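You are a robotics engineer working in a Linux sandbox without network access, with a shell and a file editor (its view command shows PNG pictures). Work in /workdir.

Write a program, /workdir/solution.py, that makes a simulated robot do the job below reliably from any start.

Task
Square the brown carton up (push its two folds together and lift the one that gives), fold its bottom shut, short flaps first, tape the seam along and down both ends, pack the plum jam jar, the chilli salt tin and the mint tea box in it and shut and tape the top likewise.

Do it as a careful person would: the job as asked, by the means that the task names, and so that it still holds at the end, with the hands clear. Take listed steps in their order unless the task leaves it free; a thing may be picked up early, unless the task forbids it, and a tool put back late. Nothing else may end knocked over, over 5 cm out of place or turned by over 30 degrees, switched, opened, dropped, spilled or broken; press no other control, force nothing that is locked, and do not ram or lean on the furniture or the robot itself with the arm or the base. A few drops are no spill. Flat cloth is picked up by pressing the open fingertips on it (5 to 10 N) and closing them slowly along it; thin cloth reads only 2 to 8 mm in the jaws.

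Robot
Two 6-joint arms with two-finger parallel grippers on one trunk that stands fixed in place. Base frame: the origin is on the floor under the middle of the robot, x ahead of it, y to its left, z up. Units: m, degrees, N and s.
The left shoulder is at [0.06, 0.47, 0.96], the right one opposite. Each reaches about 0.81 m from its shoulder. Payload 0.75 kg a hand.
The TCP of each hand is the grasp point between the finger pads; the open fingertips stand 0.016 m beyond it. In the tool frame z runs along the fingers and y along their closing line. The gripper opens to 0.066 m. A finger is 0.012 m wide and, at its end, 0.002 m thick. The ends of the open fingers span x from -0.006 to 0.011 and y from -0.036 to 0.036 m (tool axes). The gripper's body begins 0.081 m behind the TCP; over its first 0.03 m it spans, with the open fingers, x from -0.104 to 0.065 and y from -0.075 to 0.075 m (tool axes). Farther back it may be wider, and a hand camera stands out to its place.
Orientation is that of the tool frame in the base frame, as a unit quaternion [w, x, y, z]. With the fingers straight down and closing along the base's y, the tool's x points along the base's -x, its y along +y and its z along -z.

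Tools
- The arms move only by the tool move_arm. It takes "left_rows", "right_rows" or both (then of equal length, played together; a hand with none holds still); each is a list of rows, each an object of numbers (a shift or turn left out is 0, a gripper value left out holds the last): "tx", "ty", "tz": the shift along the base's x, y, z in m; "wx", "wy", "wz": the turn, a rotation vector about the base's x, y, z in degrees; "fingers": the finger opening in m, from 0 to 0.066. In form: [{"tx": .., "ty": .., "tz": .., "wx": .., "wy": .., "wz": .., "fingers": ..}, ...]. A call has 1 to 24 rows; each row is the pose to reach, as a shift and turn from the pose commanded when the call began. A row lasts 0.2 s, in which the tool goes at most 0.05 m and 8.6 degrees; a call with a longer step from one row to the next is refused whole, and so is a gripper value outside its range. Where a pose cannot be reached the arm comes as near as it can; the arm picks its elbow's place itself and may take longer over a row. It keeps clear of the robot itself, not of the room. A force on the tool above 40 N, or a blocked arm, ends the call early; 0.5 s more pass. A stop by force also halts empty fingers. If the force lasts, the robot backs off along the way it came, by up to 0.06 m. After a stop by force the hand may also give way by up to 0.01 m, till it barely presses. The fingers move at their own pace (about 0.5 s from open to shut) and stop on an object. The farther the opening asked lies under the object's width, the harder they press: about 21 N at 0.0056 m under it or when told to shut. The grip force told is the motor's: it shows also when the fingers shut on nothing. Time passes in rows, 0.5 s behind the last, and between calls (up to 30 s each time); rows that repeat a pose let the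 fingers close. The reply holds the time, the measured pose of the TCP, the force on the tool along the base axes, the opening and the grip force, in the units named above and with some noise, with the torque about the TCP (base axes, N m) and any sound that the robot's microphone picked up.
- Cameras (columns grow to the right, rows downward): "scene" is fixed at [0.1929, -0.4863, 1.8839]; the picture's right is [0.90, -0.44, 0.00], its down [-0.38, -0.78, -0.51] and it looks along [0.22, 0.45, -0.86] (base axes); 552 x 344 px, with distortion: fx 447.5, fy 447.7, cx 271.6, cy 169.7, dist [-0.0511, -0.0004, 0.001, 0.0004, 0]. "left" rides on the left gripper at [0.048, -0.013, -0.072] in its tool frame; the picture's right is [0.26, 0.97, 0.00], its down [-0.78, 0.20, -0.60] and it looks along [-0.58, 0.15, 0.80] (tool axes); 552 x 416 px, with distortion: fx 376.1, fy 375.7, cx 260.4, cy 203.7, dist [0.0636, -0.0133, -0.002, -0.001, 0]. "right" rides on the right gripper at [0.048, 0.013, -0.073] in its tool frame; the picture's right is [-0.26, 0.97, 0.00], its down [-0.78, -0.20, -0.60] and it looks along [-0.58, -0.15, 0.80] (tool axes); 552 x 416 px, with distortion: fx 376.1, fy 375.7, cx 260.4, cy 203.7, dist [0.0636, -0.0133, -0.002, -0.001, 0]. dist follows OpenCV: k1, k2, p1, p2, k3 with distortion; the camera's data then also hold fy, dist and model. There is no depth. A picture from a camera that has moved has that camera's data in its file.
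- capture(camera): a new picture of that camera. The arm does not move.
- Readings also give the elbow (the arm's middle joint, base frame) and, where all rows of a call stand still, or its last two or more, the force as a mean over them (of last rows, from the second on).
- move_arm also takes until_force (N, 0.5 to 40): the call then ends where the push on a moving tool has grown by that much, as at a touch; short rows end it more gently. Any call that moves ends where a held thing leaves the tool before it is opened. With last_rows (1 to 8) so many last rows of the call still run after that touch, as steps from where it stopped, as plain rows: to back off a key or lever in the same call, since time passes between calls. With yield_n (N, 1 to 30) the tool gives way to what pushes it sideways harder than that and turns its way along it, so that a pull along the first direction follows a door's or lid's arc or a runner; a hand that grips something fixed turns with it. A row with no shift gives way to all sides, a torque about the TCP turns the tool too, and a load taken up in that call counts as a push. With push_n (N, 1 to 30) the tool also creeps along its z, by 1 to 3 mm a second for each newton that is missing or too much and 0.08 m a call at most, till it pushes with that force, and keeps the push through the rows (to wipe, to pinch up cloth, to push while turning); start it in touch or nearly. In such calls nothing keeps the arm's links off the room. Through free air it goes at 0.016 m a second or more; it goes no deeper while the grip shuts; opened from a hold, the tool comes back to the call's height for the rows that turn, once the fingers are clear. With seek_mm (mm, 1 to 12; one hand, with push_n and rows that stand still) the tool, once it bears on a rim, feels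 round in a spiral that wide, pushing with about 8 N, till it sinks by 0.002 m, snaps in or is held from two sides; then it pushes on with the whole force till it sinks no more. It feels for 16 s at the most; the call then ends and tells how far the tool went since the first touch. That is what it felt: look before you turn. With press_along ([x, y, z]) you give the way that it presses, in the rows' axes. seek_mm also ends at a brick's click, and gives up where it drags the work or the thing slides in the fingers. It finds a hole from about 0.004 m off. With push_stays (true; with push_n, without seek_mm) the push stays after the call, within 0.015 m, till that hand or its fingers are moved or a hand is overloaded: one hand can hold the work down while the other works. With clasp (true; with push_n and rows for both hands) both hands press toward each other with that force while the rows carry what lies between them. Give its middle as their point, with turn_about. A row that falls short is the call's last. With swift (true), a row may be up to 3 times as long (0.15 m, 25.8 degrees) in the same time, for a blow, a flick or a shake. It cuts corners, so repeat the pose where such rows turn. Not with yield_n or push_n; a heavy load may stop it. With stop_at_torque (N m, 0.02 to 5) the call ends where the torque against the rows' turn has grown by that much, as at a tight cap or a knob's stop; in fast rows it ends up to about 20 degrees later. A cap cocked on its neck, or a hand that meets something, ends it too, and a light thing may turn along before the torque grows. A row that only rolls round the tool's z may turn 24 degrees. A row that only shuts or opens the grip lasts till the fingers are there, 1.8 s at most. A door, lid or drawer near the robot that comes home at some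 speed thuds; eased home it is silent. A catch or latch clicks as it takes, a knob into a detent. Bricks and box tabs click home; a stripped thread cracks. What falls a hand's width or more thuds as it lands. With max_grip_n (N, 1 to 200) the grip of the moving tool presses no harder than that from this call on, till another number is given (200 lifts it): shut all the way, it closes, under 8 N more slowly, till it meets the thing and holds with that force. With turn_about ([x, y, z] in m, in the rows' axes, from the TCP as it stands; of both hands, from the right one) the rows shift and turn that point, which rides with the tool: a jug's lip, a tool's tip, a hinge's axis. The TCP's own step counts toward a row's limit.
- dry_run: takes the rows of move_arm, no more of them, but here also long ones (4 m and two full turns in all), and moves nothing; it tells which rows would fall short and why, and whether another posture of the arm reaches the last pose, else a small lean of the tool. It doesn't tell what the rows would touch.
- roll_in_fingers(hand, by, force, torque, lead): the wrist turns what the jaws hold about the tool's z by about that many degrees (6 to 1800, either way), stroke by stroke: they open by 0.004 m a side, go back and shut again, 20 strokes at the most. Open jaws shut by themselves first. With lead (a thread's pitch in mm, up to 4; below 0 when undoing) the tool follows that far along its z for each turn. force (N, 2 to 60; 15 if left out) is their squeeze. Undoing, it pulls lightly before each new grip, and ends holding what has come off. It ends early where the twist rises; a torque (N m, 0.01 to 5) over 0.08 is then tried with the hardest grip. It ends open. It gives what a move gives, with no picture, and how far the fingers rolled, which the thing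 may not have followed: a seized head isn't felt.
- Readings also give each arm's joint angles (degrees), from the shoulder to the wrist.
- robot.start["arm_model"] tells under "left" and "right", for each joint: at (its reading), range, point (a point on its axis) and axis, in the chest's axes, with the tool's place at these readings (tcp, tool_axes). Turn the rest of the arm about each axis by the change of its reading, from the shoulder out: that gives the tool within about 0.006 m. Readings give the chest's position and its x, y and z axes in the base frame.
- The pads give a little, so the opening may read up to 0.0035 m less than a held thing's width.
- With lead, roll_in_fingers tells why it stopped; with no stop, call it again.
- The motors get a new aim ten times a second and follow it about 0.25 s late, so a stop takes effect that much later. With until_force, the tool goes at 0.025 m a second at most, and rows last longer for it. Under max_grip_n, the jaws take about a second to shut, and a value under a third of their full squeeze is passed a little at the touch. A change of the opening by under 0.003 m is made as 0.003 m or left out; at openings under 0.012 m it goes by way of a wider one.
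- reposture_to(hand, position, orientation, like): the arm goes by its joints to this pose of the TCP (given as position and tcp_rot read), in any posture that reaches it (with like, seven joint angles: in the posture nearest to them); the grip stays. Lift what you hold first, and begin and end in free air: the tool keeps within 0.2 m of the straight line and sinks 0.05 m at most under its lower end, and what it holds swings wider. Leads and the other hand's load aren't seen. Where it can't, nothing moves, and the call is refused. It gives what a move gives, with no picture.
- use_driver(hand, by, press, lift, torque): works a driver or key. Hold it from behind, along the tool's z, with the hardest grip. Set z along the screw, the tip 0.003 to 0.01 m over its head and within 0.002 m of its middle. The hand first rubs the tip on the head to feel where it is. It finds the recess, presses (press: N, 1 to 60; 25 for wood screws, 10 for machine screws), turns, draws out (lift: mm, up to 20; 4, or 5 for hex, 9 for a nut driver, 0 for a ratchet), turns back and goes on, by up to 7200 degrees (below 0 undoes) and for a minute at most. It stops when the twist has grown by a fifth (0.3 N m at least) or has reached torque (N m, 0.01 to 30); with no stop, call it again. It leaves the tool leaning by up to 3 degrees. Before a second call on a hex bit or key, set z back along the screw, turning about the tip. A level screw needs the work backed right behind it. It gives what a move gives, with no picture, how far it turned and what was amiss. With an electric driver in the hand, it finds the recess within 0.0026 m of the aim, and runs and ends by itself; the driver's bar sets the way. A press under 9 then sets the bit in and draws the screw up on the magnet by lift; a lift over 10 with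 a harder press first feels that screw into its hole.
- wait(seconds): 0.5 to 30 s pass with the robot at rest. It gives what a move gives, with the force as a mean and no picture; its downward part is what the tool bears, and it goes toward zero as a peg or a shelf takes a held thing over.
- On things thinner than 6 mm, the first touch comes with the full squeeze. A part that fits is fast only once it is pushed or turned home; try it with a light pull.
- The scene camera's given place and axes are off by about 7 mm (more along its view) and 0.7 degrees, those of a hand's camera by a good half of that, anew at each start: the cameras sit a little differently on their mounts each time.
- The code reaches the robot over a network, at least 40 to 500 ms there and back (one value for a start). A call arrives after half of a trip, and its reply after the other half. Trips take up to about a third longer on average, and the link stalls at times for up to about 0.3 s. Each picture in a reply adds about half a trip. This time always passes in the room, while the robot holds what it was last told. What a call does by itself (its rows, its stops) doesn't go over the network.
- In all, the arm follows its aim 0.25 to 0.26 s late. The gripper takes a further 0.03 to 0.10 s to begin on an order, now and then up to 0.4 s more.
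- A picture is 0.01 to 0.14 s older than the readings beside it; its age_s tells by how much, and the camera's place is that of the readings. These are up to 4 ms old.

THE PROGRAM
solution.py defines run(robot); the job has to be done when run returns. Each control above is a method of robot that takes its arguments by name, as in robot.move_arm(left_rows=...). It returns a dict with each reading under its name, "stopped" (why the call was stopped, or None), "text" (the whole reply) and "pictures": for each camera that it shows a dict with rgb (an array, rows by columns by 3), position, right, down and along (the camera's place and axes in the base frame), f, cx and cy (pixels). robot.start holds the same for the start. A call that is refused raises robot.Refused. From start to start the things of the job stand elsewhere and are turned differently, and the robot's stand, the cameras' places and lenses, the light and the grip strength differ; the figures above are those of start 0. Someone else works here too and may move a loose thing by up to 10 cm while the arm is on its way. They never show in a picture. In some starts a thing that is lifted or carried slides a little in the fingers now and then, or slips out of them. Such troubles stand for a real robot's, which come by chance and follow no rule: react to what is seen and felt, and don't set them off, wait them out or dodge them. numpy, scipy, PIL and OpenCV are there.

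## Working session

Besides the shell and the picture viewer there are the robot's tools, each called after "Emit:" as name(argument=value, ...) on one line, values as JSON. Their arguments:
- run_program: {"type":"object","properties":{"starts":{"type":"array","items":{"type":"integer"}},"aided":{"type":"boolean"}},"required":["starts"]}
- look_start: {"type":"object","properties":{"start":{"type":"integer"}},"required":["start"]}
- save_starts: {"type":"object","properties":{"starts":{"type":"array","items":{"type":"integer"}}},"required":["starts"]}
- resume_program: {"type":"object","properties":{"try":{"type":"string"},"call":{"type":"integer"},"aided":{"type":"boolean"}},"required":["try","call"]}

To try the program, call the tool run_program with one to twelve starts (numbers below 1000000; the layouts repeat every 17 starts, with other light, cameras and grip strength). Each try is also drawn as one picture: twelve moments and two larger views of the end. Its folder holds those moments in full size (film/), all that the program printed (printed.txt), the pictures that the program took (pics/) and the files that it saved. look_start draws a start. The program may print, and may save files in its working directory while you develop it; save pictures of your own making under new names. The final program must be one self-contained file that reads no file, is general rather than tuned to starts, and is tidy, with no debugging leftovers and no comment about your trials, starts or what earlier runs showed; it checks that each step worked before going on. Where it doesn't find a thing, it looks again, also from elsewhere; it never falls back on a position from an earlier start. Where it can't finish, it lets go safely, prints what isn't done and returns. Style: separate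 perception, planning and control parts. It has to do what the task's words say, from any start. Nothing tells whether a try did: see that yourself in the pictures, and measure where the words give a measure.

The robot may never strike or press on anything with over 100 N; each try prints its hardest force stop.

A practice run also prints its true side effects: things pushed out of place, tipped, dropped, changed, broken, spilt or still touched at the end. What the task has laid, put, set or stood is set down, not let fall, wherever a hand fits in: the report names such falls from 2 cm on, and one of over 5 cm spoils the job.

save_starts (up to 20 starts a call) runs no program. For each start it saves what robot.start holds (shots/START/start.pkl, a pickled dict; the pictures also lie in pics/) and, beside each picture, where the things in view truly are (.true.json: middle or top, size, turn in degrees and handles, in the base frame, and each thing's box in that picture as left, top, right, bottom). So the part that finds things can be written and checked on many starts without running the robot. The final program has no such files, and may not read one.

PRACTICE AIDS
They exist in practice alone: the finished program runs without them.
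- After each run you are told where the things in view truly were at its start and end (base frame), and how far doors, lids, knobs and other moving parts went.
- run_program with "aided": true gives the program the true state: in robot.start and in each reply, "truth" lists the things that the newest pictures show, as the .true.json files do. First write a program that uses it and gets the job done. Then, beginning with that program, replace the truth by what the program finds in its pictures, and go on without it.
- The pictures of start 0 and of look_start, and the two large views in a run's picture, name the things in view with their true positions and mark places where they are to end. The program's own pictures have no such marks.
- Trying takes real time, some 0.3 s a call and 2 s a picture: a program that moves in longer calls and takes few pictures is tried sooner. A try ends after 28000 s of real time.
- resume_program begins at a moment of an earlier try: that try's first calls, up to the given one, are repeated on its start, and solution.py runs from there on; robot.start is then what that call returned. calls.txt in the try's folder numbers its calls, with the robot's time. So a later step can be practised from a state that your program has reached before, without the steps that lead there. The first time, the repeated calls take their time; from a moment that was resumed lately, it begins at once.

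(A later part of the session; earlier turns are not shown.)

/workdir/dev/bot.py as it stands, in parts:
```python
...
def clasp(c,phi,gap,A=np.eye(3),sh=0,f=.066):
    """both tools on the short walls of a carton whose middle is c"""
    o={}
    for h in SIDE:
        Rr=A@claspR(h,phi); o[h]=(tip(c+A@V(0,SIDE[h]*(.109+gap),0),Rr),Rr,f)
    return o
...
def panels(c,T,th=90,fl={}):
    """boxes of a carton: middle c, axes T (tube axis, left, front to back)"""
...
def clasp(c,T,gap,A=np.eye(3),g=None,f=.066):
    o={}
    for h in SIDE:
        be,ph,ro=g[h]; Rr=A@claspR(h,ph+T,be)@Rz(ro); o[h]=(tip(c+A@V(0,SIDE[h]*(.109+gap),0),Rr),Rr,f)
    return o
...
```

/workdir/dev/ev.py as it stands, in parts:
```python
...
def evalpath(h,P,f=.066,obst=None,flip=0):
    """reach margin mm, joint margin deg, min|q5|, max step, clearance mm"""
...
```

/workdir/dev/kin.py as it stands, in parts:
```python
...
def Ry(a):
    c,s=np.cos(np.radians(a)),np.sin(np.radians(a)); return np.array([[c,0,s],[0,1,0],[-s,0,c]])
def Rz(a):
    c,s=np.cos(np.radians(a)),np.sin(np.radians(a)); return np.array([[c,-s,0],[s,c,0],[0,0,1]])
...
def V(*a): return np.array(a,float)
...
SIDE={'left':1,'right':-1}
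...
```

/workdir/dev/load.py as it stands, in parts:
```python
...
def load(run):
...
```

```bash
cd /workdir; cat dev/kin.py; cat dev/bot.py
```

```text
import numpy as np
from scipy.spatial.transform import Rotation as Rot
DOWN = np.array([[-1.,0,0],[0,1,0],[0,0,-1]])
def quat2R(q): return Rot.from_quat([q[1],q[2],q[3],q[0]]).as_matrix()
def rv(v): return Rot.from_rotvec(np.radians(v)).as_matrix()
def logR(R): return np.degrees(Rot.from_matrix(R).as_rotvec())
def Rx(a):
    c,s=np.cos(np.radians(a)),np.sin(np.radians(a)); return np.array([[1,0,0],[0,c,-s],[0,s,c]])
def Ry(a):
    c,s=np.cos(np.radians(a)),np.sin(np.radians(a)); return np.array([[c,0,s],[0,1,0],[-s,0,c]])
def Rz(a):
    c,s=np.cos(np.radians(a)),np.sin(np.radians(a)); return np.array([[c,-s,0],[s,c,0],[0,0,1]])
def unit(v): v=np.asarray(v,float); return v/np.linalg.norm(v)
def V(*a): return np.array(a,float)
def frame(z,x=None,y=None):
    z=unit(z)
    if x is not None:
        x=unit(np.asarray(x,float)-np.dot(x,z)*z); y=np.cross(z,x)
    else:
        y=unit(np.asarray(y,float)-np.dot(y,z)*z); x=np.cross(y,z)
    return np.column_stack([x,y,z])
SIDE={'left':1,'right':-1}
QLO=V(-175,-104,2,-175,-105,-175); QHI=V(175,70,178,175,126,175)
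def fk(h,q,links=False):
    s=SIDE[h]; p=V(0.06,0.47*s,0.96); pts=[p]; ax=[V(0,0,-s)]
    R=Rz(-s*q[0]); ax.append(R[:,1]); pts.append(p)
    R=R@Ry(q[1]); p=p+R@V(0.06,0,0.3); pts.append(p); ax.append(R[:,1])
    R=R@Ry(q[2]); p=p+R@V(0,0,0.3); pts.append(p); ax.append(-s*R[:,2])
    R=R@Rz(-s*q[3]); pts.append(p); ax.append(R[:,1])
    R=R@Ry(q[4]); pts.append(p); ax.append(-s*R[:,2])
    R=R@Rz(-s*q[5]); p=p+R@V(0,0,0.1997)
    return (p,R,np.array(pts),np.array(ax)) if links else (p,R)
def ik(h,p,R,flip=False):
    s=SIDE[h]; w=np.asarray(p)-0.1997*R[:,2]-V(0.06,0.47*s,0.96)
    a=np.degrees(np.arctan2(w[1],w[0])); r=np.hypot(w[0],w[1]); d=np.linalg.norm(w); L1=np.hypot(.06,.3); L2=.3
    c=(d*d-L1*L1-L2*L2)/(2*L1*L2)
    if abs(c)>1: return None
    e=np.degrees(np.arccos(c)); off=np.degrees(np.arctan2(.06,.3))
    q2=np.degrees(np.arctan2(r,w[2])-np.arctan2(L2*np.sin(np.radians(e)),L1+L2*c))-off; q3=e+off
    M=(Rz(a)@Ry(q2+q3)).T@R
    b=np.degrees(np.arccos(np.clip(M[2,2],-1,1))); al=np.degrees(np.arctan2(M[1,2],M[0,2])); ga=np.degrees(np.arctan2(M[2,1],-M[2,0]))
    if flip: b=-b; al=(al+360)%360-180; ga=(ga+360)%360-180
    return V(-s*a,q2,q3,-s*al,b,-s*ga)
def q6(r,h): q=r[h+'_joint angles']; return V(*q[:2],*q[3:])
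def jac(h,q):
    p,R,pts,ax=fk(h,q,True)
    return np.vstack([np.cross(ax,p-pts).T,ax.T])
import os, sys, time, pickle
np.set_printoptions(precision=4,suppress=True,linewidth=200)
FRIC=V(.2,.7,.4,.2,.14,.33); KP=V(100,265,227,25,50,12)
def sag(h,q):
    p,R,pts,ax=fk(h,q,True); R2=Rz(-SIDE[h]*q[0])@Ry(q[1]); fore=unit(pts[3]-pts[2])
    lever=np.array([0*p,1.13*R2[:,2]+.12*R2[:,0]+.52*fore+.2*R[:,2],.53*fore+.1*R[:,2],.64*R[:,2]-.06*R[:,0],.33*R[:,2]-.04*R[:,0],0*p])
    return (ax*np.cross(lever,V(0,0,1))).sum(1)
def ik_near(h,p,R,q0):
    best=None
    for flip in (False,True):
        q=ik(h,p,R,flip)
        if q is None: return None
        q[[3,5]]+=360*np.round((q0-q)[[3,5]]/360)
        if best is None or np.abs(q-q0).sum()<np.abs(best-q0).sum(): best=q
    return best
def tip(p,R): return np.asarray(p)-0.016*R[:,2]
class Unreach(Exception): pass
class Bot:
    def __init__(s, robot, dq=None, state=None):
        s.r=robot; s.last=robot.start; s.log=[]; s.truth={}
        s.dq=dq or {h:np.zeros(6) for h in SIDE}; s.cmd={}; s.q={}; s.dir={}; s.bias={}; s.load={h:(0,V(0,0,0)) for h in SIDE}
        for h in SIDE:
            q=q6(s.last,h); s.cmd[h]=fk(h,q+sag(h,q)); s.q[h]=q+s.dq[h]; s.dir[h]=np.zeros(6); s.bias[h]=np.zeros(6)
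        if state:
            L=pickle.load(open(f'/workdir/runs/{state}/log.pkl','rb'))
            k=min(range(len(L)),key=lambda i:abs(L[i].get('t',-9)-s.last['t'])); s.__dict__.update(L[k]['state'])
            for r in L[:k+1]:
                for t in r.get('truth') or []: s.truth[t['name']]=t
        s.keep(robot.start)
    def keep(s,r):
        for t in r.get('truth') or []: s.truth[t['name']]=t
        s.log.append({k:v for k,v in r.items() if k!='pictures'}|{'cmd':dict(s.cmd),'state':{k:dict(getattr(s,k)) for k in ('cmd','q','dir','bias','dq','load')},'pics':{c:{a:b for a,b in p.items() if a!='rgb'} for c,p in r.get('pictures',{}).items()}})
    def save(s): pickle.dump(s.log,open('log.pkl','wb'))
    def qt(s,h): return q6(s.last,h)+s.dq[h]
    def pose(s,h):
        q=q6(s.last,h); p,R=fk(h,q+s.dq[h]); p0,R0=fk(h,q)
        return p-p0+s.last[h+'_position'],R
    def tipp(s,h): p,R=s.pose(h); return p+.016*R[:,2]
    def goal(s,h): return fk(h,s.q[h])
    def force(s,h): return np.array(s.last[h+'_contact_force'])
    def cap(s,c='scene'):
        r=s.r.capture(camera=c); s.keep(r); return r['pictures'][c]
    def aim(s,h,q,d,F=None):
        w,c=s.load[h]; p,R=fk(h,q); f=V(0,0,w); W=np.r_[f,np.cross(R@c,f)]
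        if F is not None: W[:3]+=F
        return fk(h,q-s.dq[h]+sag(h,q)+FRIC*d+s.bias[h]+np.degrees(jac(h,q).T@W/KP))
    def path(s, paths, speed=0.035, turn=7, F={}, **kw):
        """paths: hand -> list of (p,R,fingers), all of one length; F: force to exert at the end"""
        cur={h:s.goal(h) for h in paths}; rows={h:[] for h in paths}; Q=dict(s.q); D=dict(s.dir)
        for k in range(len(next(iter(paths.values())))):
            n=1; S={}
            for h in paths:
                p,R,f=paths[h][k]; p0,R0=cur[h]
                p=p0 if p is None else np.asarray(p,float); R=R0 if R is None else R
                w=logR(R@R0.T); S[h]=(p0,R0,p-p0,w,f); cur[h]=(p,R)
                n=max(n,int(np.ceil(np.linalg.norm(p-p0)/speed)),int(np.ceil(np.linalg.norm(w)/turn)))
            for h,(p0,R0,d,w,f) in S.items():
                for i in range(1,n+1):
                    q=ik_near(h,p0+d*i/n,rv(w*i/n)@R0,Q[h])
                    if q is None or (q-s.dq[h]<QLO).any() or (q-s.dq[h]>QHI).any(): raise Unreach(f'{h} {p0+d*i/n} {q}')
                    D[h]=np.clip(D[h]+(q-Q[h])/.15,-1,1); Q[h]=q
                    rows[h].append((*s.aim(h,q,D[h],F.get(h)),f,q,D[h]))
        if type(s.r).__name__=='Mock': check(s,rows)
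        return s.play(rows,**kw)
    def play(s,rows,**kw):
        out={h:[] for h in rows}; prev={h:s.cmd[h] for h in rows}
        for k in range(len(next(iter(rows.values())))):
            n=max(int(np.ceil(max(np.linalg.norm(rows[h][k][0]-prev[h][0])/.048,np.linalg.norm(logR(rows[h][k][1]@prev[h][1].T))/8.3,.1))) for h in rows)
            for h in rows:
                p,R,*rest=rows[h][k]; p0,R0=prev[h]; w=logR(R@R0.T)
                out[h]+=[(p0+(p-p0)*i/n,rv(w*i/n)@R0,*rest) for i in range(1,n+1)]; prev[h]=(p,R)
        rows=out; N=len(next(iter(rows.values()))); i=0
        while i<N:
            j=min(N,i+24)
            for h in rows:
                while any(np.linalg.norm(logR(r[1]@s.cmd[h][1].T))>170 for r in rows[h][i:j]): j-=1
            a={}
            for h in rows:
                p0,R0=s.cmd[h]; a[h+'_rows']=[]
                for p,R,f,*_ in rows[h][i:j]:
                    row=dict(zip(['tx','ty','tz','wx','wy','wz'],map(float,np.r_[p-p0,logR(R@R0.T)])))
                    if f is not None: row['fingers']=float(f)
                    a[h+'_rows'].append(row)
            s.last=s.r.move_arm(**a,**kw)
            for h in rows: r=rows[h][j-1]; s.cmd[h]=r[:2]; s.q[h]=r[3]; s.dir[h]=r[4]
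            odd=[l[:170] for l in s.last['text'].split('\n') if not l.startswith(('left_','right_','chest','t:','left joints','right joints','stops so'))]
            if odd: print('   !',s.last['t'],odd)
            if 'out of reach' in s.last['text']: s.keep(s.last); raise Unreach('arm')
            if s.last['stopped']:
                for h in rows: s.cmd[h]=(V(*s.last[h+'_position']),quat2R(s.last[h+'_tcp_rot'])); s.q[h]=s.qt(h)
            s.keep(s.last)
            if s.last['stopped']: break
            i=j
        return s.last
    def settle(s,*hands,tol=.0015,n=3):
        for _ in range(n):
            rows={}
            for h in hands:
                if np.linalg.norm(s.pose(h)[0]-s.goal(h)[0])<tol: continue
                e=s.q[h]-s.qt(h); big=np.abs(e)>.06; back=big&(e*s.dir[h]<0)
                s.dir[h]=np.where(big,np.sign(e),s.dir[h]); s.bias[h]=s.bias[h]+np.where(big,e,0)*.8
                rows[h]=[(*s.aim(h,s.q[h],s.dir[h]),None,s.q[h],s.dir[h])]
            if not rows: break
            s.play(rows)
    def go(s,h,p=None,R=None,f=None,**kw): return s.path({h:[(p,R,f)]},**kw)
    def by(s,h,d,f=None,**kw): return s.go(h,s.goal(h)[0]+d,None,f,**kw)
    def go2(s,l,r,**kw): return s.path({'left':[l],'right':[r]},**kw)
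    def wait(s,t): s.last=s.r.wait(seconds=t); s.keep(s.last); return s.last
    def place(s,h,p,R,flip=False,q=None):
        q=ik(h,p,R,flip) if q is None else q
        s.bias[h]=np.zeros(6); d=np.sign(q-s.q[h]); p,R=s.aim(h,q,d); x,y,z,w=Rot.from_matrix(R).as_quat()
        s.last=s.r.reposture_to(hand=h,position=[float(a) for a in p],orientation=[float(w),float(x),float(y),float(z)],like=[float(a) for a in np.insert(q,2,0)])
        s.cmd[h]=(p,R); s.q[h]=q; s.dir[h]=d; s.keep(s.last); return s.last
    def show(s,tag,*hands,c=None):
        o=f"{tag} t={s.last['t']:.0f}"
        for h in hands:
            o+=f" | {h[0]} tip{np.round(s.tipp(h),3)} e{np.round((s.pose(h)[0]-s.goal(h)[0])*1e3).astype(int)} F{np.round(s.force(h)).astype(int)}"
        print(o,'' if c is None else s.carton(c))
    def carton(s,flaps=False):
        T={t['name']:t for t in s.log[-1].get('truth') or []}
        c=T.get('brown carton',{})
        w=[t['now'] if 'back' not in n else round(180-t['now'],1) for n,t in T.items() if n.endswith('wall')]
        o=f"C{c.get('centre')} yaw {c.get('yaw')} tilt {c.get('tilt')} wall {w[:1]}"
        if flaps: o+=' '+' '.join(''.join(w[0] for w in n.split()[2:4])+':%.0f'%t['now'] for n,t in sorted(T.items()) if 'flap' in n)
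        return o
DQ9={'left':V(0.43,0.39,-0.44,-2.41,0.92,-4.7),'right':V(0.69,-0.02,-0.01,-2.63,1.1,0.12)}
def guarded(f):
    def run(robot):
        S={}
        try: f(robot,S)
        except Exception:
            import traceback; T=traceback.format_exc().split('\n'); print([l.strip()[-30:] for l in T if 'File' in l],T[-2])
        if 'b' in S: S['b'].save()
    return run
Z=V(0,0,1); L,R='left','right'
def gunR(s,lam):
    c,n=np.cos(np.radians(lam)),np.sin(np.radians(lam)); x=-Z*c-s*n; y=-s*c+Z*n
    return np.column_stack([x,y,np.cross(x,y)])
def view(h,target,direction,dist,up=Z):
    """tool pose whose camera looks at target along direction, between the open fingers"""
    a=unit(V(-.62,.13*SIDE[h],.78)); c=V(.048,-.013*SIDE[h],-.072)
    R=frame(direction,x=up)@frame(a,x=V(1,0,0)).T
    return np.asarray(target)-dist*unit(direction)-R@c,R
def news(b):
    print('   ',[ (n,{k:v for k,v in t.items() if k not in('name','box')}) for n,t in {t['name']:t for t in b.log[-1].get('truth') or []}.items() if 'tape' in n])
INP=V(-.1985,.033,-.005); INR=Ry(-51)@DOWN@Rz(180)
def GT(o,G): return (o+G@INP,G@INR,0.)
def gunpath(b,pts,s,n=1,**kw):
    return b.path({L:[GT(o,gunR(s,l)) for o,l in pts]},**kw)
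def claspR(h,phi,beta=52):
    s=SIDE[h]; u=Ry(phi)@Z; b=np.radians(beta); return frame(-(np.sin(b)*u+np.cos(b)*V(0,s,0)),x=u)
def clasp(c,phi,gap,A=np.eye(3),sh=0,f=.066):
    """both tools on the short walls of a carton whose middle is c"""
    o={}
    for h in SIDE:
        Rr=A@claspR(h,phi); o[h]=(tip(c+A@V(0,SIDE[h]*(.109+gap),0),Rr),Rr,f)
    return o
def run2(b,seq,**kw): return b.path({h:[o[h] for o in seq] for h in SIDE},**kw)
def pinch(c,T,f,A=np.eye(3),back=0,up=0,phi={'left':-62,'right':-62}):
    o={}
    for h in SIDE:
        Rr=A@Ry(T+phi[h])@DOWN; o[h]=(c+A@Ry(T)@V(-.1095,SIDE[h]*.107,0)-back*Rr[:,2]+up*Z,Rr,f)
    return o
def boxpts(x0,x1,y0,y1,z0,z1,d=9):
    g=np.stack(np.meshgrid(*[np.linspace(a,b,max(2,int(abs(b-a)/d)+2)) for a,b in((x0,x1),(y0,y1),(z0,z1))],indexing='ij'),-1).reshape(-1,3)
    return g[(np.isin(g[:,0],(x0,x1)).astype(int)+np.isin(g[:,1],(y0,y1))+np.isin(g[:,2],(z0,z1)))>=2]
FING=np.array([[x,y,z] for z in np.arange(16,-79,-6.) for x in np.linspace(np.interp(-z,[-16,50],[-3,-28]),np.interp(-z,[-16,35,45],[6,18,28]),4) for y in (np.interp(-z,[-16,50],[0,5]),np.interp(-z,[-16,28,45],[2,22,26]))])
PARTS={'rail':boxpts(-20,20,-78,78,-100,-78),'cam':boxpts(45,66,-21,21,-94,-72),'bump':boxpts(-120,-65,-25,25,-143,-98),'mount':boxpts(-65,45,-20,20,-110,-90),'wrist':boxpts(-30,30,-32,32,-215,-100)}
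def handpts(h,p,R,f,q=None):
    o={k:v+(V(0,-13*SIDE[h],0) if k=='cam' else 0) for k,v in PARTS.items()}
    F=FING+V(0,f*500,0); F=np.r_[F,F*V(1,-1,1)]; o['finger']=F[F[:,2]<-6]; o['tip']=F[F[:,2]>=-6]
    o={k:p+v@R.T/1e3 for k,v in o.items()}
    if q is not None:
        pts=fk(h,q,True)[2]; a=frame(pts[3]-pts[2],x=V(0,0,1.)+V(1e-3,0,0)); o['fore']=pts[2]+boxpts(-30,30,-30,30,0,300,25)@a.T/1e3
    return o
def boxdist(P,B):
    c,A,hs=B[:3]; d=np.abs((P-c)@A)-hs
    return np.linalg.norm(np.maximum(d,0),axis=1)+np.minimum(d.max(1),0)
def panels(c,T,th=90,fl={}):
    """boxes of a carton: middle c, axes T (tube axis, left, front to back)"""
    o=[]; s=Rx(-th+180)@V(0,1,0)*V(1,1,1); s=V(0,-np.cos(np.radians(th)),np.sin(np.radians(th))); X=V(1,0,0); Y=V(0,1,0); ns=np.cross(s,X)*-1
    ns=V(0,s[2],-s[1])
    for n,m,t,out,w,hh in(('f',-.075*s,Y,-Z,.105,.0485),('b',.075*s,Y,Z,.105,.0485),('l',.105*Y,s,ns,.075,.0445),('r',-.105*Y,s,-ns,.075,.0445)):
        o.append((c+T@m,T@np.column_stack([X,t,out]),V(hh,w,.002),n))
        for e,sg in(('b',-1),('t',1)):
            a=np.radians(fl.get(n+e,0)); d=sg*X*np.cos(a)-out*np.sin(a)
            o.append((c+T@(m+sg*hh*X+.0375*d),T@np.column_stack([d,t,np.cross(d,t)]),V(.0375,w-.003,.002),n+e))
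    return o
I3=np.eye(3)
ROOM=[(V(.6,0,.69),I3,V(.6,1,.05),'table'),(V(0,0,.733),I3,V(.18,.6,.1),'platform')]
def things(b):
    o=[]
    for n,t in b.truth.items():
        if n.endswith(('jar','tin','box')): o.append((V(*t['centre']),Rz(t['yaw']),V(.027,.027,.033),n[-3:]))
        if n.endswith('gun'):
            G=Rz(t['yaw']); g=V(*t['centre'])+G@V(.1415,-.0505,0)
            o+=[(g+G@V(-.1075,.0605,0),G,V(.052,.052,.03),'roll'),(g+G@V(-.23,.0335,0),G,V(.065,.012,.018),'handle'),(g+G@V(-.03,.01,0),G,V(.045,.025,.03),'nose')]
    return o
def check(s,rows):
    worst={}
    for k in range(len(next(iter(rows.values())))):
        H={}
        for h in SIDE:
            q=rows[h][k][3] if h in rows else s.q[h]
            if h in rows and rows[h][k][2] is not None: s.f[h]=rows[h][k][2]
            H[h]=handpts(h,*fk(h,q),s.f[h],q)
            if s.load[h][0]>3.5 and h=='left': p,Rr=fk(h,q); G=Rr@INR.T; H[h]['gun']=gunpts(p-G@INP,G)
        for h in rows:
            for n,P in H[h].items():
                if n=='tip' and not s.tips: continue
                for B in ROOM+s.obst:
                    d=boxdist(P,B).min()
                    if d<worst.get((h[0],n,B[3]),.004): worst[h[0],n,B[3]]=d
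        a,c=(np.concatenate(list(H[h].values())) for h in SIDE); d=cKDTree(a).query(c,distance_upper_bound=.03)[0].min()
        if d<worst.get(('l','r','hands'),.015): worst['l','r','hands']=d
    if worst: print('MOCK: t=%.0f line %d close'%(s.last['t'],[f.lineno for f in traceback.extract_stack() if f.name=='run' and 'solution' in f.filename][-1]),' '.join('%s-%s-%s:%.0f'%(*k,v*1e3) for k,v in worst.items()))
from scipy.spatial import cKDTree
import traceback
Bot.obst=[]; Bot.tips=False; Bot.f={'left':0,'right':0}
def cpose(b):
    T={n[13:]:t for n,t in {t['name']:t for t in b.log[-1]['truth']}.items() if n.startswith('brown carton ')}
    return {k:t.get('centre') for k,t in T.items()}
def fpt(hinge,out,a,r,off=.004):
    a=np.radians(a); return hinge+r*(Z*np.cos(a)-out*np.sin(a))+off*(out*np.cos(a)+Z*np.sin(a))
def flaps(b,e='bottom'):
    T={t['name']:t for t in b.log[-1].get('truth') or []}
    return ' '.join(n.split()[2][0]+':%.0f'%t['now'] for n,t in sorted(T.items()) if e+' flap' in n)
def pickgun(b,flip=None):
    g=b.truth['red tape gun']; A=Rz(g['yaw']); hp=V(*g['handles'][0]); Rr=A@Ry(-25)@DOWN@Rz(180); p=hp+A@V(.04,0,0); p[2]=.7665
    if flip is not None: b.place(L,p-.06*Rr[:,2]+.2*Z,Rr,flip)
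    b.go(L,p+.14*Z,Rr,.045); b.go(L,p+.045*Z,Rr,.045); b.settle(L)
    b.go(L,p,Rr,.045,speed=.012); b.settle(L); b.go(L,None,None,0.); b.wait(.5)
    b.load[L]=(4,V(.05,0,.06)); b.by(L,V(0,0,.08),speed=.008); b.by(L,V(0,0,.16),speed=.02)
def gunpts(o,G):
    P=np.r_[boxpts(-295,-170,22,45,-17,17),[[-107.5+52*np.cos(a),60.5+52*np.sin(a),z] for a in np.arange(0,6.3,.2) for z in(-25,0,25)],[[x,y,-28] for x,y in np.r_[np.linspace((-185,20),(0,-10),15),np.linspace((-185,75),(-60,75),10),np.linspace((-60,75),(0,10),8)]]]
    return o+P@G.T/1e3
def jgo(b,h,p,R,f=None,lift=0,**kw):
    q0=b.q[h]; q1=min((ik(h,p,R,fl) for fl in (0,1)),key=lambda q:abs(q[4]-q0[4])+1e3*(q[4]*q0[4]<0)); n=int(np.abs(q1-q0).max()/5)+1
    P=[fk(h,q0+(q1-q0)*i/n) for i in range(1,n+1)]
    return b.path({h:[(p+lift*np.sin(np.pi*(i+1)/n)*Z,R,f) for i,(p,R) in enumerate(P)]},**kw)
def gunstate(b,c,A):
    g=b.truth['red tape gun']; C=A.T@(V(*g['centre'])-c)*1e3; H=A.T@(V(*g['handles'][0])-c)*1e3; d=H-C
    lam=np.degrees(np.arctan2(d[1],d[2]))-10.3; G=gunR(V(0,1,0),lam); o=C+G@V(141.5,-50.5,0)
    return f"roller {o[1:].round()} n {C[0]:.0f}/{H[0]:.0f} lean {lam:.0f} F {(A.T@b.force(L)).round()} w {b.last['left_gripper_width']*1e3:.1f}"
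def inhand(b):
    global INP,INR
    b.cap(); g=b.truth['red tape gun']; p,Rr=b.pose(L); y=-Rr[:,1]; d=V(*g['centre'])-V(*g['handles'][0]); x=unit(d-y*(d@y)); G=np.column_stack([x,y,np.cross(x,y)])
    o=V(*g['centre'])+G@V(.1415,-.0505,0)
    if type(b.r).__name__=='Mock': return
    INP=G.T@(p-o); INR=G.T@Rr; print('inhand',INP,'rel %.1f'%np.degrees(np.arcsin(INR[0,2])),'yaw %.1f'%np.degrees(np.arcsin(unit(d)@y)-.179))
def rollerread(b,c,A):
    p,Rr=b.pose(L); G=Rr@INR.T; return (A.T@(p-G@INP-c)*1e3).round()
def putgun(b,centre,yaw):
    A=Rz(yaw); o=V(*centre)+A@V(.1415,-.0505,0); Rr=A@Ry(-25)@DOWN@Rz(180); p=o+A@V(-.1985,.033,0); p[2]=.7665
    jgo(b,L,p+V(.02,0,.28),Rr); b.go(L,p+A@V(.02,0,.11),Rr); b.settle(L)
    b.go(L,p+A@V(.008,0,.05),Rr,speed=.008); b.load[L]=(2,V(0,0,0)); b.go(L,p,Rr,speed=.006); b.load[L]=(0,V(0,0,0)); b.go(L,p,Rr); b.settle(L)
    b.cap(); print('gun',b.truth['red tape gun'])
    b.go(L,None,None,.045); b.by(L,V(0,0,.05),speed=.012); b.by(L,V(0,0,.1)); b.cap(); print('gun',b.truth['red tape gun'])
def clasp(c,T,gap,A=np.eye(3),g=None,f=.066):
    o={}
    for h in SIDE:
        be,ph,ro=g[h]; Rr=A@claspR(h,ph+T,be)@Rz(ro); o[h]=(tip(c+A@V(0,SIDE[h]*(.109+gap),0),Rr),Rr,f)
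    return o
def jgo2(b,o,bulge={},**kw):
    Q={h:min((ik(h,*o[h][:2],fl) for fl in (0,1)),key=lambda q:q[4]*b.q[h][4]<0) for h in o}; n=int(max(np.abs(Q[h]-b.q[h]).max() for h in o)/6)+1
    return b.path({h:[(p+np.sin(np.pi*i/n)*bulge.get(h,0*Z),R,o[h][2]) for i in range(1,n+1) for p,R in [fk(h,b.q[h]+(Q[h]-b.q[h])*i/n)]] for h in o},turn=8,**kw)
```

```bash
cd /workdir; cat solution.py | sed -n '/^def jgo2/,$p' | tail -n +4; cat runs/046_start9/printed.txt | head -60; cat dev/mock.py dev/ev.py dev/mk.sh
```

```text
@guarded
def run(robot,S):
    b=S['b']=Bot(robot,DQ9,'045_start9'); b.f={L:.066,R:.066}
    c=V(.3715,.031,.864); A=Rz(-45); shut=dict(lb=90,rb=90,fb=90,bb=90)
    b.obst=panels(c,A@Ry(90),fl=shut)+things(b)
    def tell(t): b.cap(); b.show(t,L,R,c=0)
    g={L:(62,-10,0),R:(65,0,180)}; u=.012*Z
    for h,v in clasp(c+.12*Z,0,.03,A,g).items(): b.place(h,*v[:2])
    run2(b,[clasp(c+.12*Z,0,.03,A,g),clasp(c+u,0,.016,A,g)]); b.settle(L,R)
    F=lambda A:{h:-5*SIDE[h]*A[:,1] for h in SIDE}
    run2(b,[clasp(c+u,0,0,A,g)],speed=.006,F=F(A)); tell('clasp'); b.obst=things(b)
    c0=V(.40,.02,.864); run2(b,[clasp(c+u+.015*Z,0,0,A,g)],speed=.012,F=F(A)); tell('up')
    for k in (.25,.5,.75,1):
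        B=Rz(-45*(1-k)); run2(b,[clasp(c+u+.015*Z+(c0-c)*k,0,0,B,g)],speed=.02,turn=5,F=F(B))
    c=c0; run2(b,[clasp(c+u,0,0,B,g)],speed=.006,F=F(B)); b.obst=panels(c,Ry(90),fl=shut)+things(b); run2(b,[clasp(c+u,0,.02,B,g),clasp(c+.07*Z,0,.06,B,g)]); tell('spun')
    g={L:(35,-70,180),R:(35,-70,180)}
    for h,v in clasp(c+.1*Z,0,.08,B,g).items(): b.place(h,*v[:2],True)
    run2(b,[clasp(c,0,.016,B,g)]); b.settle(L,R)
    run2(b,[clasp(c,0,0,B,g)],speed=.006,F=F(B)); b.obst=things(b)
    c1=c+.04*Z; c2=V(.455,.02,.90); run2(b,[clasp(c1,0,0,B,g)],speed=.012,F=F(B)); tell('up')
    run2(b,[clasp(c1+(c2-c1)*k,90*k,0,B,g) for k in np.linspace(0,1,11)[1:]],speed=.02,turn=5,F=F(B)); tell('turned')
    c2[2]=.819; run2(b,[clasp(c2,90,0,B,g)],speed=.01,F=F(B)); tell('down')
    b.obst=panels(c2,I3,fl=dict(lt=90,rt=90,ft=90,bt=90))+things(b)
    run2(b,[clasp(c2,90,.025,B,g)],speed=.01); run2(b,[clasp(c2+V(-.06,0,.08),90,.07,B,g)]); tell('free')
    c=c2; A=I3
    for h in SIDE: b.place(h,V(.27,.02+SIDE[h]*.115,.96),Ry(-60)@DOWN)
    run2(b,[pinch(c,0,.05,A,back=.04)]); b.settle(L,R)
    run2(b,[pinch(c,0,.05,A)],speed=.015); run2(b,[pinch(c,0,0,A)]); b.obst=things(b)
    c1=V(c[0]-.02,.03,.86); c2=V(.35,0,.84)
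    run2(b,[pinch(c1,0,0,A)],speed=.02)
    run2(b,[pinch(c1+(c2-c1)*k,90*k,0,A) for k in np.linspace(0,1,10)[1:]])
    c2[2]=.79; run2(b,[pinch(c2,90,0,A)],speed=.01); tell('stands')
    ph={L:-100,R:-80}; run2(b,[pinch(c2,90,.03,A),pinch(c2,90,.03,A,phi=ph)]); run2(b,[pinch(c2,90,0,A,phi=ph)]); c3=V(.37,.01,.80)
    run2(b,[pinch(c2+.01*Z+(c3-c2-.01*Z)*k,90,0,Rz(-45*k),phi=ph) for k in np.linspace(0,1,7)]); A=Rz(-45); c=c3; c[2]=.789
    run2(b,[pinch(c,90,0,A,phi=ph)],speed=.01); c[2]=.7905; b.obst=[p for p in panels(c,A@Ry(90),fl=dict(lt=90,rt=90,ft=90,bt=90)) if p[3] not in('lb','rb')]+things(b)
    run2(b,[pinch(c,90,.04,A,phi=ph)],speed=.01); run2(b,[pinch(c,90,.04,A,phi=ph,up=.05)]); tell('free'); print(cpose(b))
    def sp(a,r=.06,up=0):
        o={}
        for h in SIDE:
            s=SIDE[h]; out=A@V(-s,0,0); Rr=A@Rx(-s*20)@DOWN
            o[h]=(tip(fpt(c+out*.077+A@V(0,s*.05,.0485+up),out,a,r,-.006),Rr),Rr,0)
        return o
    run2(b,[sp(20,up=.06),sp(20)]); b.settle(L,R); b.obst=[]
    run2(b,[sp(a) for a in np.linspace(0,-60,5)],speed=.01); b.wait(2); b.cap(); print(flaps(b,'top'))
    run2(b,[sp(a) for a in np.linspace(-50,10,5)],speed=.015); run2(b,[sp(10,up=.06)]); b.cap(); print(flaps(b,'top')); tell('end')
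clasp t=331 | l tip[0.456 0.113 0.877] e[8 5 1] F[11  4 -1] | r tip[ 0.288 -0.048  0.872] e[-6 -1 -4] F[ -9 -10  -1] C[0.315, 0.085, 0.864] yaw -132.0 tilt 90 wall [87.5]
up t=333 | l tip[0.457 0.115 0.891] e[8 7 0] F[ 7  7 -2] | r tip[ 0.29  -0.047  0.886] e[-4 -1 -5] F[-7 -6 -2] C[0.316, 0.086, 0.864] yaw -132.0 tilt 90 wall [87.5]
spun t=344 | l tip[0.4   0.186 0.935] e[ 0 -3  1] F[ 1 -1 -2] | r tip[ 0.398 -0.15   0.931] e[-2 -1 -3] F[ 0  1 -1] C[0.23, 0.02, 0.86] yaw -89.0 tilt 88 wall [87.5]
up t=359 | l tip[0.398 0.127 0.904] e[-2 -2  0] F[ 1  2 -3] | r tip[ 0.397 -0.087  0.904] e[-3  2  0] F[ 2 -2 -3] C[0.225, 0.022, 0.86] yaw -88.0 tilt 74 wall [87.5]
turned t=365 | l tip[0.448 0.118 0.902] e[ -7 -11   2] F[-5  2  1] | r tip[ 0.447 -0.078  0.904] e[-8 11  4] F[-3 -2  1] C[0.248, 0.026, 0.864] yaw -88.0 tilt 90 wall [87.5]
down t=368 | l tip[0.449 0.118 0.822] e[ -6 -11   3] F[-2  1  1] | r tip[ 0.448 -0.079  0.824] e[-7 10  4] F[-2 -1  1] C[0.248, 0.026, 0.864] yaw -88.0 tilt 90 wall [87.5]
free t=372 | l tip[0.394 0.197 0.898] e[ 0 -2 -1] F[ 3 -1 -1] | r tip[ 0.393 -0.158  0.899] e[-2  1  0] F[ 2  1 -2] C[0.248, 0.026, 0.864] yaw -88.0 tilt 90 wall [87.5]
   ! 382.3 ['stopped in row 4 (left hand): the force on the tool passed its limit at 56 N (the readings are from after the stop); the commanded pose is now the measured one']
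   ! 384.4 ['stopped in row 6 (left hand): the force on the tool passed its limit at 51 N (the readings are from after the stop); the commanded pose is now the measured one']
   ! 386.0 ['stopped in row 4 (left hand): the force on the tool passed its limit at 48 N (the readings are from after the stop); the commanded pose is now the measured one']
   ! 388.1 ['stopped in row 4 (left hand): the force on the tool passed its limit at 44 N (the readings are from after the stop); the commanded pose is now the measured one']
stands t=395 | l tip[0.347 0.104 0.914] e[ 4 -3 28] F[ 1  2 24] | r tip[ 0.344 -0.103  0.894] e[1 4 9] F[0 0 1] C[0.25, 0.083, 0.864] yaw -77.0 tilt 90 wall [87.5]
free t=408 | l tip[0.449 0.082 0.941] e[ 2 -2  6] F[ 1  1 -2] | r tip[ 0.294 -0.061  0.941] e[2 3 7] F[ 0  0 -1] C[0.333, 0.079, 0.864] yaw -92.0 tilt 90 wall [87.5]
{'inside': None, 'back bottom flap': [0.448, 0.068, 0.912], 'left bottom flap': [0.411, 0.142, 0.908], 'front bottom flap': [0.371, 0.078, 0.912], 'right bottom flap': [0.408, 0.004, 0.907], 'back wall': [0.486, 0.067, 0.864], 'left wall': [0.414, 0.18, 0.864], 'right wall': [0.405, -0.034, 0.864], 'back top flap': [0.481, 0.067, 0.778], 'right top flap': [0.405, -0.033, 0.781], 'front top flap': [0.33, 0.079, 0.778]}
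   ! 413.9 ['stopped in row 1 (left hand): the force on the tool passed its limit at 47 N (the readings are from after the stop); the commanded pose is now the measured one']
   ! 416.8 ['stopped in row 10 (left hand): the force on the tool passed its limit at 41 N (the readings are from after the stop); the commanded pose is now the measured one']
b:5 f:11 r:-0
   ! 422.1 ['stopped in row 4 (left hand): the force on the tool passed its limit at 52 N (the readings are from after the stop); the commanded pose is now the measured one']
b:8 f:6 r:-1
end t=424 | l tip[0.353 0.099 0.917] e[ -9   9 -40] F[-4  2 -1] | r tip[ 0.38  -0.064  0.964] e[2 4 7] F[ 1  0 -2] C[0.311, 0.105, 0.864] yaw -91.0 tilt 90 wall [87.5]
"""python3 dev/mock.py [start] [run call]: runs solution.py against a kinematic stand-in, to find poses out of reach"""
import sys,pickle,runpy,os,copy,json,glob
import numpy as np
os.makedirs('/workdir/tmp/mock',exist_ok=True); os.chdir('/workdir/tmp/mock')
exec(open('/workdir/dev/kin.py').read())
M=runpy.run_path('/workdir/solution.py')
class Mock:
    class Refused(Exception): pass
    def __init__(s):
        n=sys.argv[1] if len(sys.argv)>1 else '9'
        s.start=pickle.load(open(f'/workdir/shots/{n}/start.pkl','rb')); s.pics=s.start['pictures']
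        T=json.load(open(f'/workdir/shots/{n}/pics/000_scene.true.json')); s.start['truth']=T if isinstance(T,list) else T['things']
        if len(sys.argv)>2:
            L=[r for r in pickle.load(open(glob.glob(f'/workdir/runs/{sys.argv[2]}*/log.pkl')[0],'rb')) if 't' in r]
            s.start=min(L,key=lambda r:abs(r['t']-float(sys.argv[3]))) if len(sys.argv)>3 else L[-1]
        s.r=dict(s.start); s.q={h:q6(s.r,h) for h in SIDE}; s.cmd={h:fk(h,s.q[h]+M['sag'](h,s.q[h])) for h in SIDE}
    def rep(s,dt):
        s.r=dict(s.r,t=s.r['t']+dt,stopped=None,text='t:')
        for h in SIDE:
            q=s.q[h]-M['sag'](h,s.q[h]); p,R=fk(h,q); x,y,z,w=Rot.from_matrix(R).as_quat()
            s.r[h+'_position']=list(p); s.r[h+'_tcp_rot']=[w,x,y,z]; s.r[h+'_joint angles']=list(np.insert(q,2,0))
        return s.r
    def move_arm(s,**k):
        for h in SIDE:
            p0,R0=s.cmd[h]
            for r in k.get(h+'_rows') or []:
                s.cmd[h]=(p0+V(r['tx'],r['ty'],r['tz']),rv([r['wx'],r['wy'],r['wz']])@R0); q=M['ik_near'](h,*s.cmd[h],s.q[h])
                if q is None: print('MOCK: command out of reach',h,s.cmd[h][0]); continue
                if np.abs(q-s.q[h]).max()>25: print('MOCK: jump',h,s.q[h].round(),q.round())
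                s.q[h]=q; p,R=s.cmd[h]
                B=p+np.array([[x,y,z] for x in(-.02,.02) for y in(-.078,.078) for z in(-.078,-.1)]+[[.066,0,-.082],[.055,0,-.072],[-.107,0,-.098],[-.12,0,-.122],[0,0,-.2]])@R.T
                if (B[:,2]<.745).any(): print('MOCK: body on table',h,p.round(3))
                if ((B[:,0]<.185)&(B[:,2]<.84)).any(): print('MOCK: body on platform',h,p.round(3))
        return s.rep(.2*len(k.get('left_rows') or k.get('right_rows'))+.5)
    def reposture_to(s,hand,position,orientation,like=None):
        s.cmd[hand]=(V(*position),quat2R(orientation)); s.q[hand]=M['ik_near'](hand,*s.cmd[hand],np.delete(like,2))
        if (s.q[hand]<QLO).any() or (s.q[hand]>QHI).any(): print('MOCK: limit',hand,s.q[hand].round())
        return s.rep(2)
    def wait(s,seconds): return s.rep(seconds)
    def capture(s,camera): return {'pictures':{camera:s.pics[camera]},'truth':s.r.get('truth')}
import builtins; P=builtins.print
builtins.print=lambda *a,**k:P(*a,**k) if 'MOCK' in str(a[:1]) or 'Error' in str(a) or 'Unreach' in str(a) or os.environ.get('V') else None
m=Mock(); M['run'](m); P('mock done, t=%.0f'%m.r['t'])
exec(open('/workdir/dev/kin.py').read()); exec(open('/workdir/dev/bot.py').read())
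import itertools
def evalpath(h,P,f=.066,obst=None,flip=0):
    """reach margin mm, joint margin deg, min|q5|, max step, clearance mm"""
    q=None; reach=jm=q5=cl=999; step=0; who=''
    for k,(p,Rr,*_) in enumerate(P):
        reach=min(reach,1e3*(.606-np.linalg.norm(p-.1997*Rr[:,2]-V(.06,.47*SIDE[h],.96))))
        n=ik(h,p,Rr,flip) if q is None else ik_near(h,p,Rr,q)
        if n is None: return (reach,-99,0,99,-99,'')
        if q is not None: step=max(step,np.abs(n-q).max())
        q=n; jm=min(jm,(q-QLO).min(),(QHI-q).min()); q5=min(q5,abs(q[4]))
        if obst is not None:
            for nm,X in handpts(h,p,Rr,f,q).items():
                if nm=='tip': continue
                for B in ROOM+obst(k):
                    d=1e3*boxdist(X,B).min()
                    if d<cl: cl,who=d,nm+'-'+B[3]
    return int(reach),int(jm),int(q5),int(step),int(cl),who
#!/bin/bash
cd /workdir; cat dev/kin.py dev/bot.py - > solution.py
```

```bash
cd /workdir; for r in 032 033 037; do echo "=== $r"; grep -n "^def run\|^@guarded" runs/${r}_start9/solution.py | tail -1; awk '/^@guarded/{f=1} f' runs/${r}_start9/solution.py; done
```

```text
=== 032
268:def run(robot,S):
@guarded
def run(robot,S):
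    b=S['b']=Bot(robot,DQ9); b.obst=things(b)
    X=.4145; RL=Rx(-20)@DOWN; RR=Rx(15)@DOWN
    b.go2((V(X,.15,.86),RL,0),(V(X,-.13,.86),RR,0))
    P=lambda x,z,y=0:((tip(V(x,.13+y,z),RL),RL,0),(tip(V(x,-.11+y,z),RR),RR,0))
    b.go2(*P(X,.765)); b.settle(L,R); F={L:V(0,0,-4),R:V(0,0,-4)}
    b.go2(*P(X,.751),speed=.005,F=F); b.go2(*P(X+.06,.751,-.02),speed=.008,F=F); b.go2(*P(X+.06,.80)); b.cap()
    c=b.truth['brown carton']; print(b.carton()); A=Rz(c['yaw']+90); O=V(max(c['centre'][0],.465),c['centre'][1],0); W=lambda x,y,z:O+A@V(x,y,z)
    RL=A@Ry(-45)@frame([0,0,-1],x=[0,1,0]); xe=-.1195; yr=-.257; yp=.01
    def hook(p,t=18): RR=A@Rx(t)@DOWN; return (p-RR@V(0,-.025,.016),RR,.05)
    b.go2((tip(W(xe-.008,yp,.80),RL),RL,0),hook(W(-.04,yr-.01,.80)))
    b.go2((tip(W(xe-.008,yp,.765),RL),RL,0),hook(W(-.04,yr-.01,.765))); b.settle(L,R)
    b.go2((tip(W(xe-.008,yp,.7475),RL),RL,0),hook(W(-.04,yr-.01,.7415)),speed=.006)
    b.by(L,A@V(.010,0,0),speed=.004)
    b.by(L,V(0,0,-.002),F={L:V(0,0,-7)}); b.show('pin',L,c=1)
    def arc(a,h=0):
        c,s=np.cos(np.radians(a)),np.sin(np.radians(a)); t=np.interp(a,[45,100],[18,45]); m=np.radians(min(t-5,90-a)); d=np.interp(a,[30,80],[.0105,.02])
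        return hook(W(-.04,-.105-.152*c-.002*s+d*np.sin(m),.747+.152*s-d*np.cos(m)+h),t)
    def push(a): return {R:A@(V(-.3,1,0)+V(0,0,-.6)*min(a/60,1))*np.interp(a,[8,30,60],[5,3,2])}
    b.go(R,*arc(2),speed=.004,F=push(0)); b.show('under',L,R,c=0)
    a=2
    for top in (8,15,30,60,90):
        b.path({R:[arc(k) for k in np.linspace(a,top,4)[1:]]},speed=.006,F=push(top)); a=top
        b.cap(); b.show('a%d'%a,L,R,c=0)
    b.path({R:[arc(k) for k in np.linspace(90,135,8)[1:]]},speed=.01,F={R:V(0,1,-3)}); b.wait(13); b.cap(); b.show('over',L,R,c=0)
    b.by(L,V(0,0,.005)); b.by(L,V(-.018,0,.002),speed=.006); b.by(L,V(-.012,0,.07)); b.cap(); b.show("off",c=0)
    b.path({R:[arc(k) for k in np.linspace(135,78,8)[1:]]},speed=.012); b.by(R,V(0,-.02,.04)); b.cap(); b.show('rel',R,c=0)
=== 033
271:def run(robot,S):
@guarded
def run(robot,S):
    b=S['b']=Bot(robot,DQ9,'032_start9')
    T=b.truth; c=V(.474,.0655,.819); A=Rz(-2); b.obst=panels(c,A)+things(b); b.f={L:0,R:.05}
    b.go2((V(.29,.14,.89),None,0),(V(.34,-.10,.95),None,.05)); b.go2((V(.29,.178,.88),Ry(-50)@DOWN,.05),(V(.30,-.06,.9),Ry(-50)@DOWN,.05)); b.cap()
    run2(b,[pinch(c,0,-62,.05,A,back=.05)]); b.settle(L,R)
    run2(b,[pinch(c,0,-62,.05,A)],speed=.015); run2(b,[pinch(c,0,-62,0,A)]); b.show('pinch',L,R); b.obst=things(b)
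    c1=V(c[0]-.02,.03,.88); c2=V(.345,.0,.885)
    run2(b,[pinch(c1,0,-62,0)],speed=.02); b.cap(); b.show('up',L,R,c=0)
    run2(b,[pinch(c1+(c2-c1)*k,90*k,-62,0) for k in np.linspace(0,1,10)[1:]]); b.cap(); b.show('turned',L,R,c=0)
    c2[2]=.8635
    run2(b,[pinch(c2,90,-62,0)],speed=.01); b.cap(); b.show('down',L,R,c=1); b.obst=panels(c2,Ry(90))
    run2(b,[pinch(c2,90,-62,.04)],speed=.01); run2(b,[pinch(c2+V(0,0,.035),90,-75,.04)]); b.cap(); b.show('free',c=1)
=== 037
281:def run(robot,S):
@guarded
def run(robot,S):
    b=S['b']=Bot(robot,DQ9,'032_start9')
    T=b.truth; c=V(.474,.0655,.819); A=Rz(-2); b.obst=panels(c,A)+things(b); b.f={L:0,R:.05}
    b.go2((V(.29,.14,.89),None,0),(V(.34,-.10,.95),None,.05)); b.go2((V(.29,.178,.88),Ry(-60)@DOWN,.05),(V(.30,-.06,.9),Ry(-50)@DOWN,.05))
    run2(b,[pinch(c,0,.05,A,back=.04)]); b.settle(L,R)
    run2(b,[pinch(c,0,.05,A)],speed=.015); run2(b,[pinch(c,0,0,A)]); b.obst=things(b)
    c1=V(c[0]-.02,.04,.88); c2=V(.34,0,.88)
    run2(b,[pinch(c1,0,0,A)],speed=.02)
    run2(b,[pinch(c1+(c2-c1)*k,90*k,0,A) for k in np.linspace(0,1,10)[1:]])
    c2[2]=.8635; run2(b,[pinch(c2,90,0,A)],speed=.01); ph={L:-100,R:-80}; run2(b,[pinch(c2,90,.03,A),pinch(c2,90,.03,A,phi=ph)]); run2(b,[pinch(c2,90,0,A,phi=ph)]); c3=V(.36,.03,.873)
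    run2(b,[pinch(c2+.01*Z,90,0,A,phi=ph),pinch(c3,90,0,Rz(-50),phi=ph)][:1]+[pinch(c2+.01*Z+(c3-c2-.01*Z)*k,90,0,Rz(-2-48*k),phi=ph) for k in np.linspace(0,1,7)[1:]]); A=Rz(-50); c2=c3
    c2[2]=.8625; c=c2
    run2(b,[pinch(c2,90,0,A,phi=ph)],speed=.01); b.obst=[p for p in panels(c,A@Ry(90)) if p[3] not in('lb','rb')]+things(b); c[2]=.864
    run2(b,[pinch(c2,90,.04,A,phi=ph)],speed=.01); b.cap(); b.show('free',c=1); print(cpose(b).get('left wall'),cpose(b).get('right wall'))
    W=lambda *a:c+A@V(*a)
    def sf(a,r=.05,off=.002):
        o={}
        for h in SIDE:
            s=SIDE[h]; Rr=A@Rx(-s*np.interp(a,[0,90,120,170],[25,18,14,0]))@Ry(-6)@DOWN; o[h]=(tip(fpt(W(.008,s*.107,.0445),A@V(0,s,0),a,np.interp(a,[110,150],[r,.035]),off),Rr),Rr,0)
        return o
    run2(b,[pinch(c2,90,.04,A,up=.03,phi=ph)])
    run2(b,[sf(0,.09,.025),sf(0,.05,.012)]); b.settle(L,R)
    run2(b,[sf(k) for k in np.linspace(0,170,12)[1:]],speed=.02); b.wait(6); b.cap(); print(flaps(b))
    run2(b,[sf(k) for k in np.linspace(170,70,6)[1:]],speed=.02); b.cap(); print(flaps(b),'|',flaps(b,'top'),b.carton())
    def lf(a,r=.062,off=.005):
        o={}
        for h in SIDE:
            s=SIDE[h]; out=A@V(-s,0,0); Rr=A@Ry(-s*np.interp(a,[0,90],[30,35]))@DOWN
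            o[h]=(tip(fpt(c+out*.077+V(0,0,.0485),out,a,r,off),Rr),Rr,0)
        return o
    b.go2((W(0,.08,.14),None,0),(W(0,-.08,.14),None,0))
    run2(b,[lf(0,.10,.03)]); run2(b,[lf(0,.062,.012)]); b.settle(L,R); b.obst=things(b)
    run2(b,[lf(k) for k in np.linspace(0,90,8)[1:]],speed=.012,F={L:-3*Z,R:-3*Z}); b.wait(8); b.cap(); b.show('long',L,R); print(flaps(b),'|',flaps(b,'top'),b.carton())
    run2(b,[lf(k) for k in np.linspace(90,30,4)[1:]],speed=.012); b.cap(); print(flaps(b),'|',flaps(b,'top'),b.carton()); print(cpose(b))
```

```bash
cd /workdir; cat > tmp/s1.py <<'EOF'
exec(open('/workdir/dev/ev.py').read())
c=V(.3715,.031,.864); c0=V(.40,.02,.864); shut=dict(lb=90,rb=90,fb=90,bb=90)
for h in SIDE:
  for be in (25,35,45,50):
    res=[]
    for ph in range(-80,81,10):
      for ro in (0,180):
        for fl in (0,1):
            P=[];O=[]
            for k in np.linspace(0,1,7):
                A=Rz(-45*(1-k)); cc=c+(c0-c)*k
                P.append(clasp(cc+.02*Z,0,0,A,{L:(be,ph,ro),R:(be,ph,ro)})[h]); O.append(panels(cc,A@Ry(90),fl=shut))
            r=evalpath(h,P,flip=fl)
            if r[0]>10 and r[1]>6 and r[2]>12 and r[3]<30:
                r=evalpath(h,P,obst=lambda k:O[k],flip=fl)
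                if r[4]>3: res.append((min(r[0]/2,r[1],r[2],r[4]*2),ph,ro,fl,r))
    res.sort(reverse=True); print(h,be,len(res),res[:3])
EOF
python3 tmp/s1.py
```

```text
left 25 26 [(21, -40, 0, 0, (87, 21, 52, 13, 18, 'finger-l')), (21, -50, 0, 0, (97, 21, 55, 14, 18, 'finger-l')), (21, -60, 0, 0, (105, 21, 60, 14, 18, 'finger-l'))]
left 35 32 [(28, -40, 180, 1, (113, 28, 38, 16, 14, 'finger-l')), (28, -40, 0, 0, (113, 28, 38, 16, 14, 'finger-l')), (28, -50, 180, 1, (128, 29, 44, 16, 14, 'finger-l'))]
left 45 28 [(20, 0, 180, 0, (43, 20, 44, 12, 10, 'finger-l')), (20, 0, 0, 0, (43, 20, 44, 12, 10, 'finger-l')), (20, -10, 180, 1, (68, 22, 35, 10, 10, 'finger-l'))]
left 50 27 [(16, 0, 180, 0, (45, 22, 44, 11, 8, 'finger-l')), (16, 0, 0, 0, (45, 22, 44, 11, 8, 'finger-l')), (16, -10, 180, 1, (72, 25, 33, 9, 8, 'finger-l'))]
right 25 21 [(36, 30, 180, 1, (178, 36, 41, 23, 18, 'finger-r')), (36, 20, 180, 1, (190, 38, 37, 24, 18, 'finger-r')), (36, -20, 180, 1, (245, 43, 37, 24, 18, 'finger-r'))]
right 35 26 [(28, 40, 180, 1, (138, 31, 33, 23, 14, 'finger-r')), (28, -40, 180, 1, (246, 45, 31, 26, 14, 'finger-r')), (28, -50, 180, 1, (237, 43, 39, 23, 14, 'finger-r'))]
right 45 26 [(20, 60, 180, 0, (81, 21, 48, 16, 10, 'finger-r')), (20, 60, 0, 0, (81, 21, 48, 16, 10, 'finger-r')), (20, 50, 180, 0, (94, 25, 37, 17, 10, 'finger-r'))]
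right 50 24 [(16, 60, 180, 0, (65, 18, 48, 15, 8, 'finger-r')), (16, 60, 0, 0, (65, 18, 48, 15, 8, 'finger-r')), (16, 50, 180, 1, (79, 16, 37, 15, 8, 'finger-r'))]
```

```bash
cd /workdir; cat > tmp/s2.py <<'EOF'
import json,numpy as np
for n in range(17):
    T=json.load(open(f'shots/{n}/pics/000_scene.true.json')); T=T if isinstance(T,list) else T['things']; T={t['name']:t for t in T}
    if n==0: print(list(T)); print({k:v for k,v in T.items() if 'tray' in k or 'gun' in k or 'jar' in k})
    f=lambda k:[ (np.round(t.get('centre',t.get('top')),2).tolist()[:2],t.get('yaw')) for m,t in T.items() if m.endswith(k)][0]
    print(n,'C',*f('brown carton'),'G',*f('gun'),'T',*f('tray'),f('jar')[0],f('tin')[0],*f('box'))
EOF
python3 tmp/s2.py
```

```text
['brown carton', 'plum jam jar', 'brown carton inside', 'chilli salt tin', 'mint tea box', 'brown carton left bottom flap', 'brown carton front bottom flap', 'brown carton back bottom flap', 'brown carton left wall', 'brown carton back wall', 'brown carton left top flap', 'brown carton front top flap', 'brown carton back top flap', 'red tape gun', 'tea towel']
{'plum jam jar': {'name': 'plum jam jar', 'centre': [0.482, -0.24, 0.775], 'size': [0.052, 0.052, 0.062], 'yaw': -94.0, 'tilt': 0, 'foot_top_z': [0.744, 0.806], 'box': [315, 257, 338, 283]}, 'red tape gun': {'name': 'red tape gun', 'centre': [0.506, 0.4, 0.769], 'size': [0.307, 0.125, 0.058], 'yaw': 0.0, 'tilt': 0, 'foot_top_z': [0.74, 0.798], 'handles': [[0.412, 0.383, 0.769]], 'box': [192, 69, 286, 118]}}Traceback (most recent call last):
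  File "/workdir/tmp/s2.py", line 6, in <module>
    print(n,'C',*f('brown carton'),'G',*f('gun'),'T',*f('tray'),f('jar')[0],f('tin')[0],*f('box'))
                                                      ~^^^^^^^^
  File "/workdir/tmp/s2.py", line 5, in <lambda>
    f=lambda k:[ (np.round(t.get('centre',t.get('top')),2).tolist()[:2],t.get('yaw')) for m,t in T.items() if m.endswith(k)][0]
               ~~~~~~~~~~~~~~~~~~~~~~~~~~~~~~~~~~~~~~~~~~~~~~~~~~~~~~~~~~~~~~~~~~~~~~~~~~~~~~~~~~~~~~~~~~~~~~~~~~~~~~~~~~~~~^^^
IndexError: list index out of range
```

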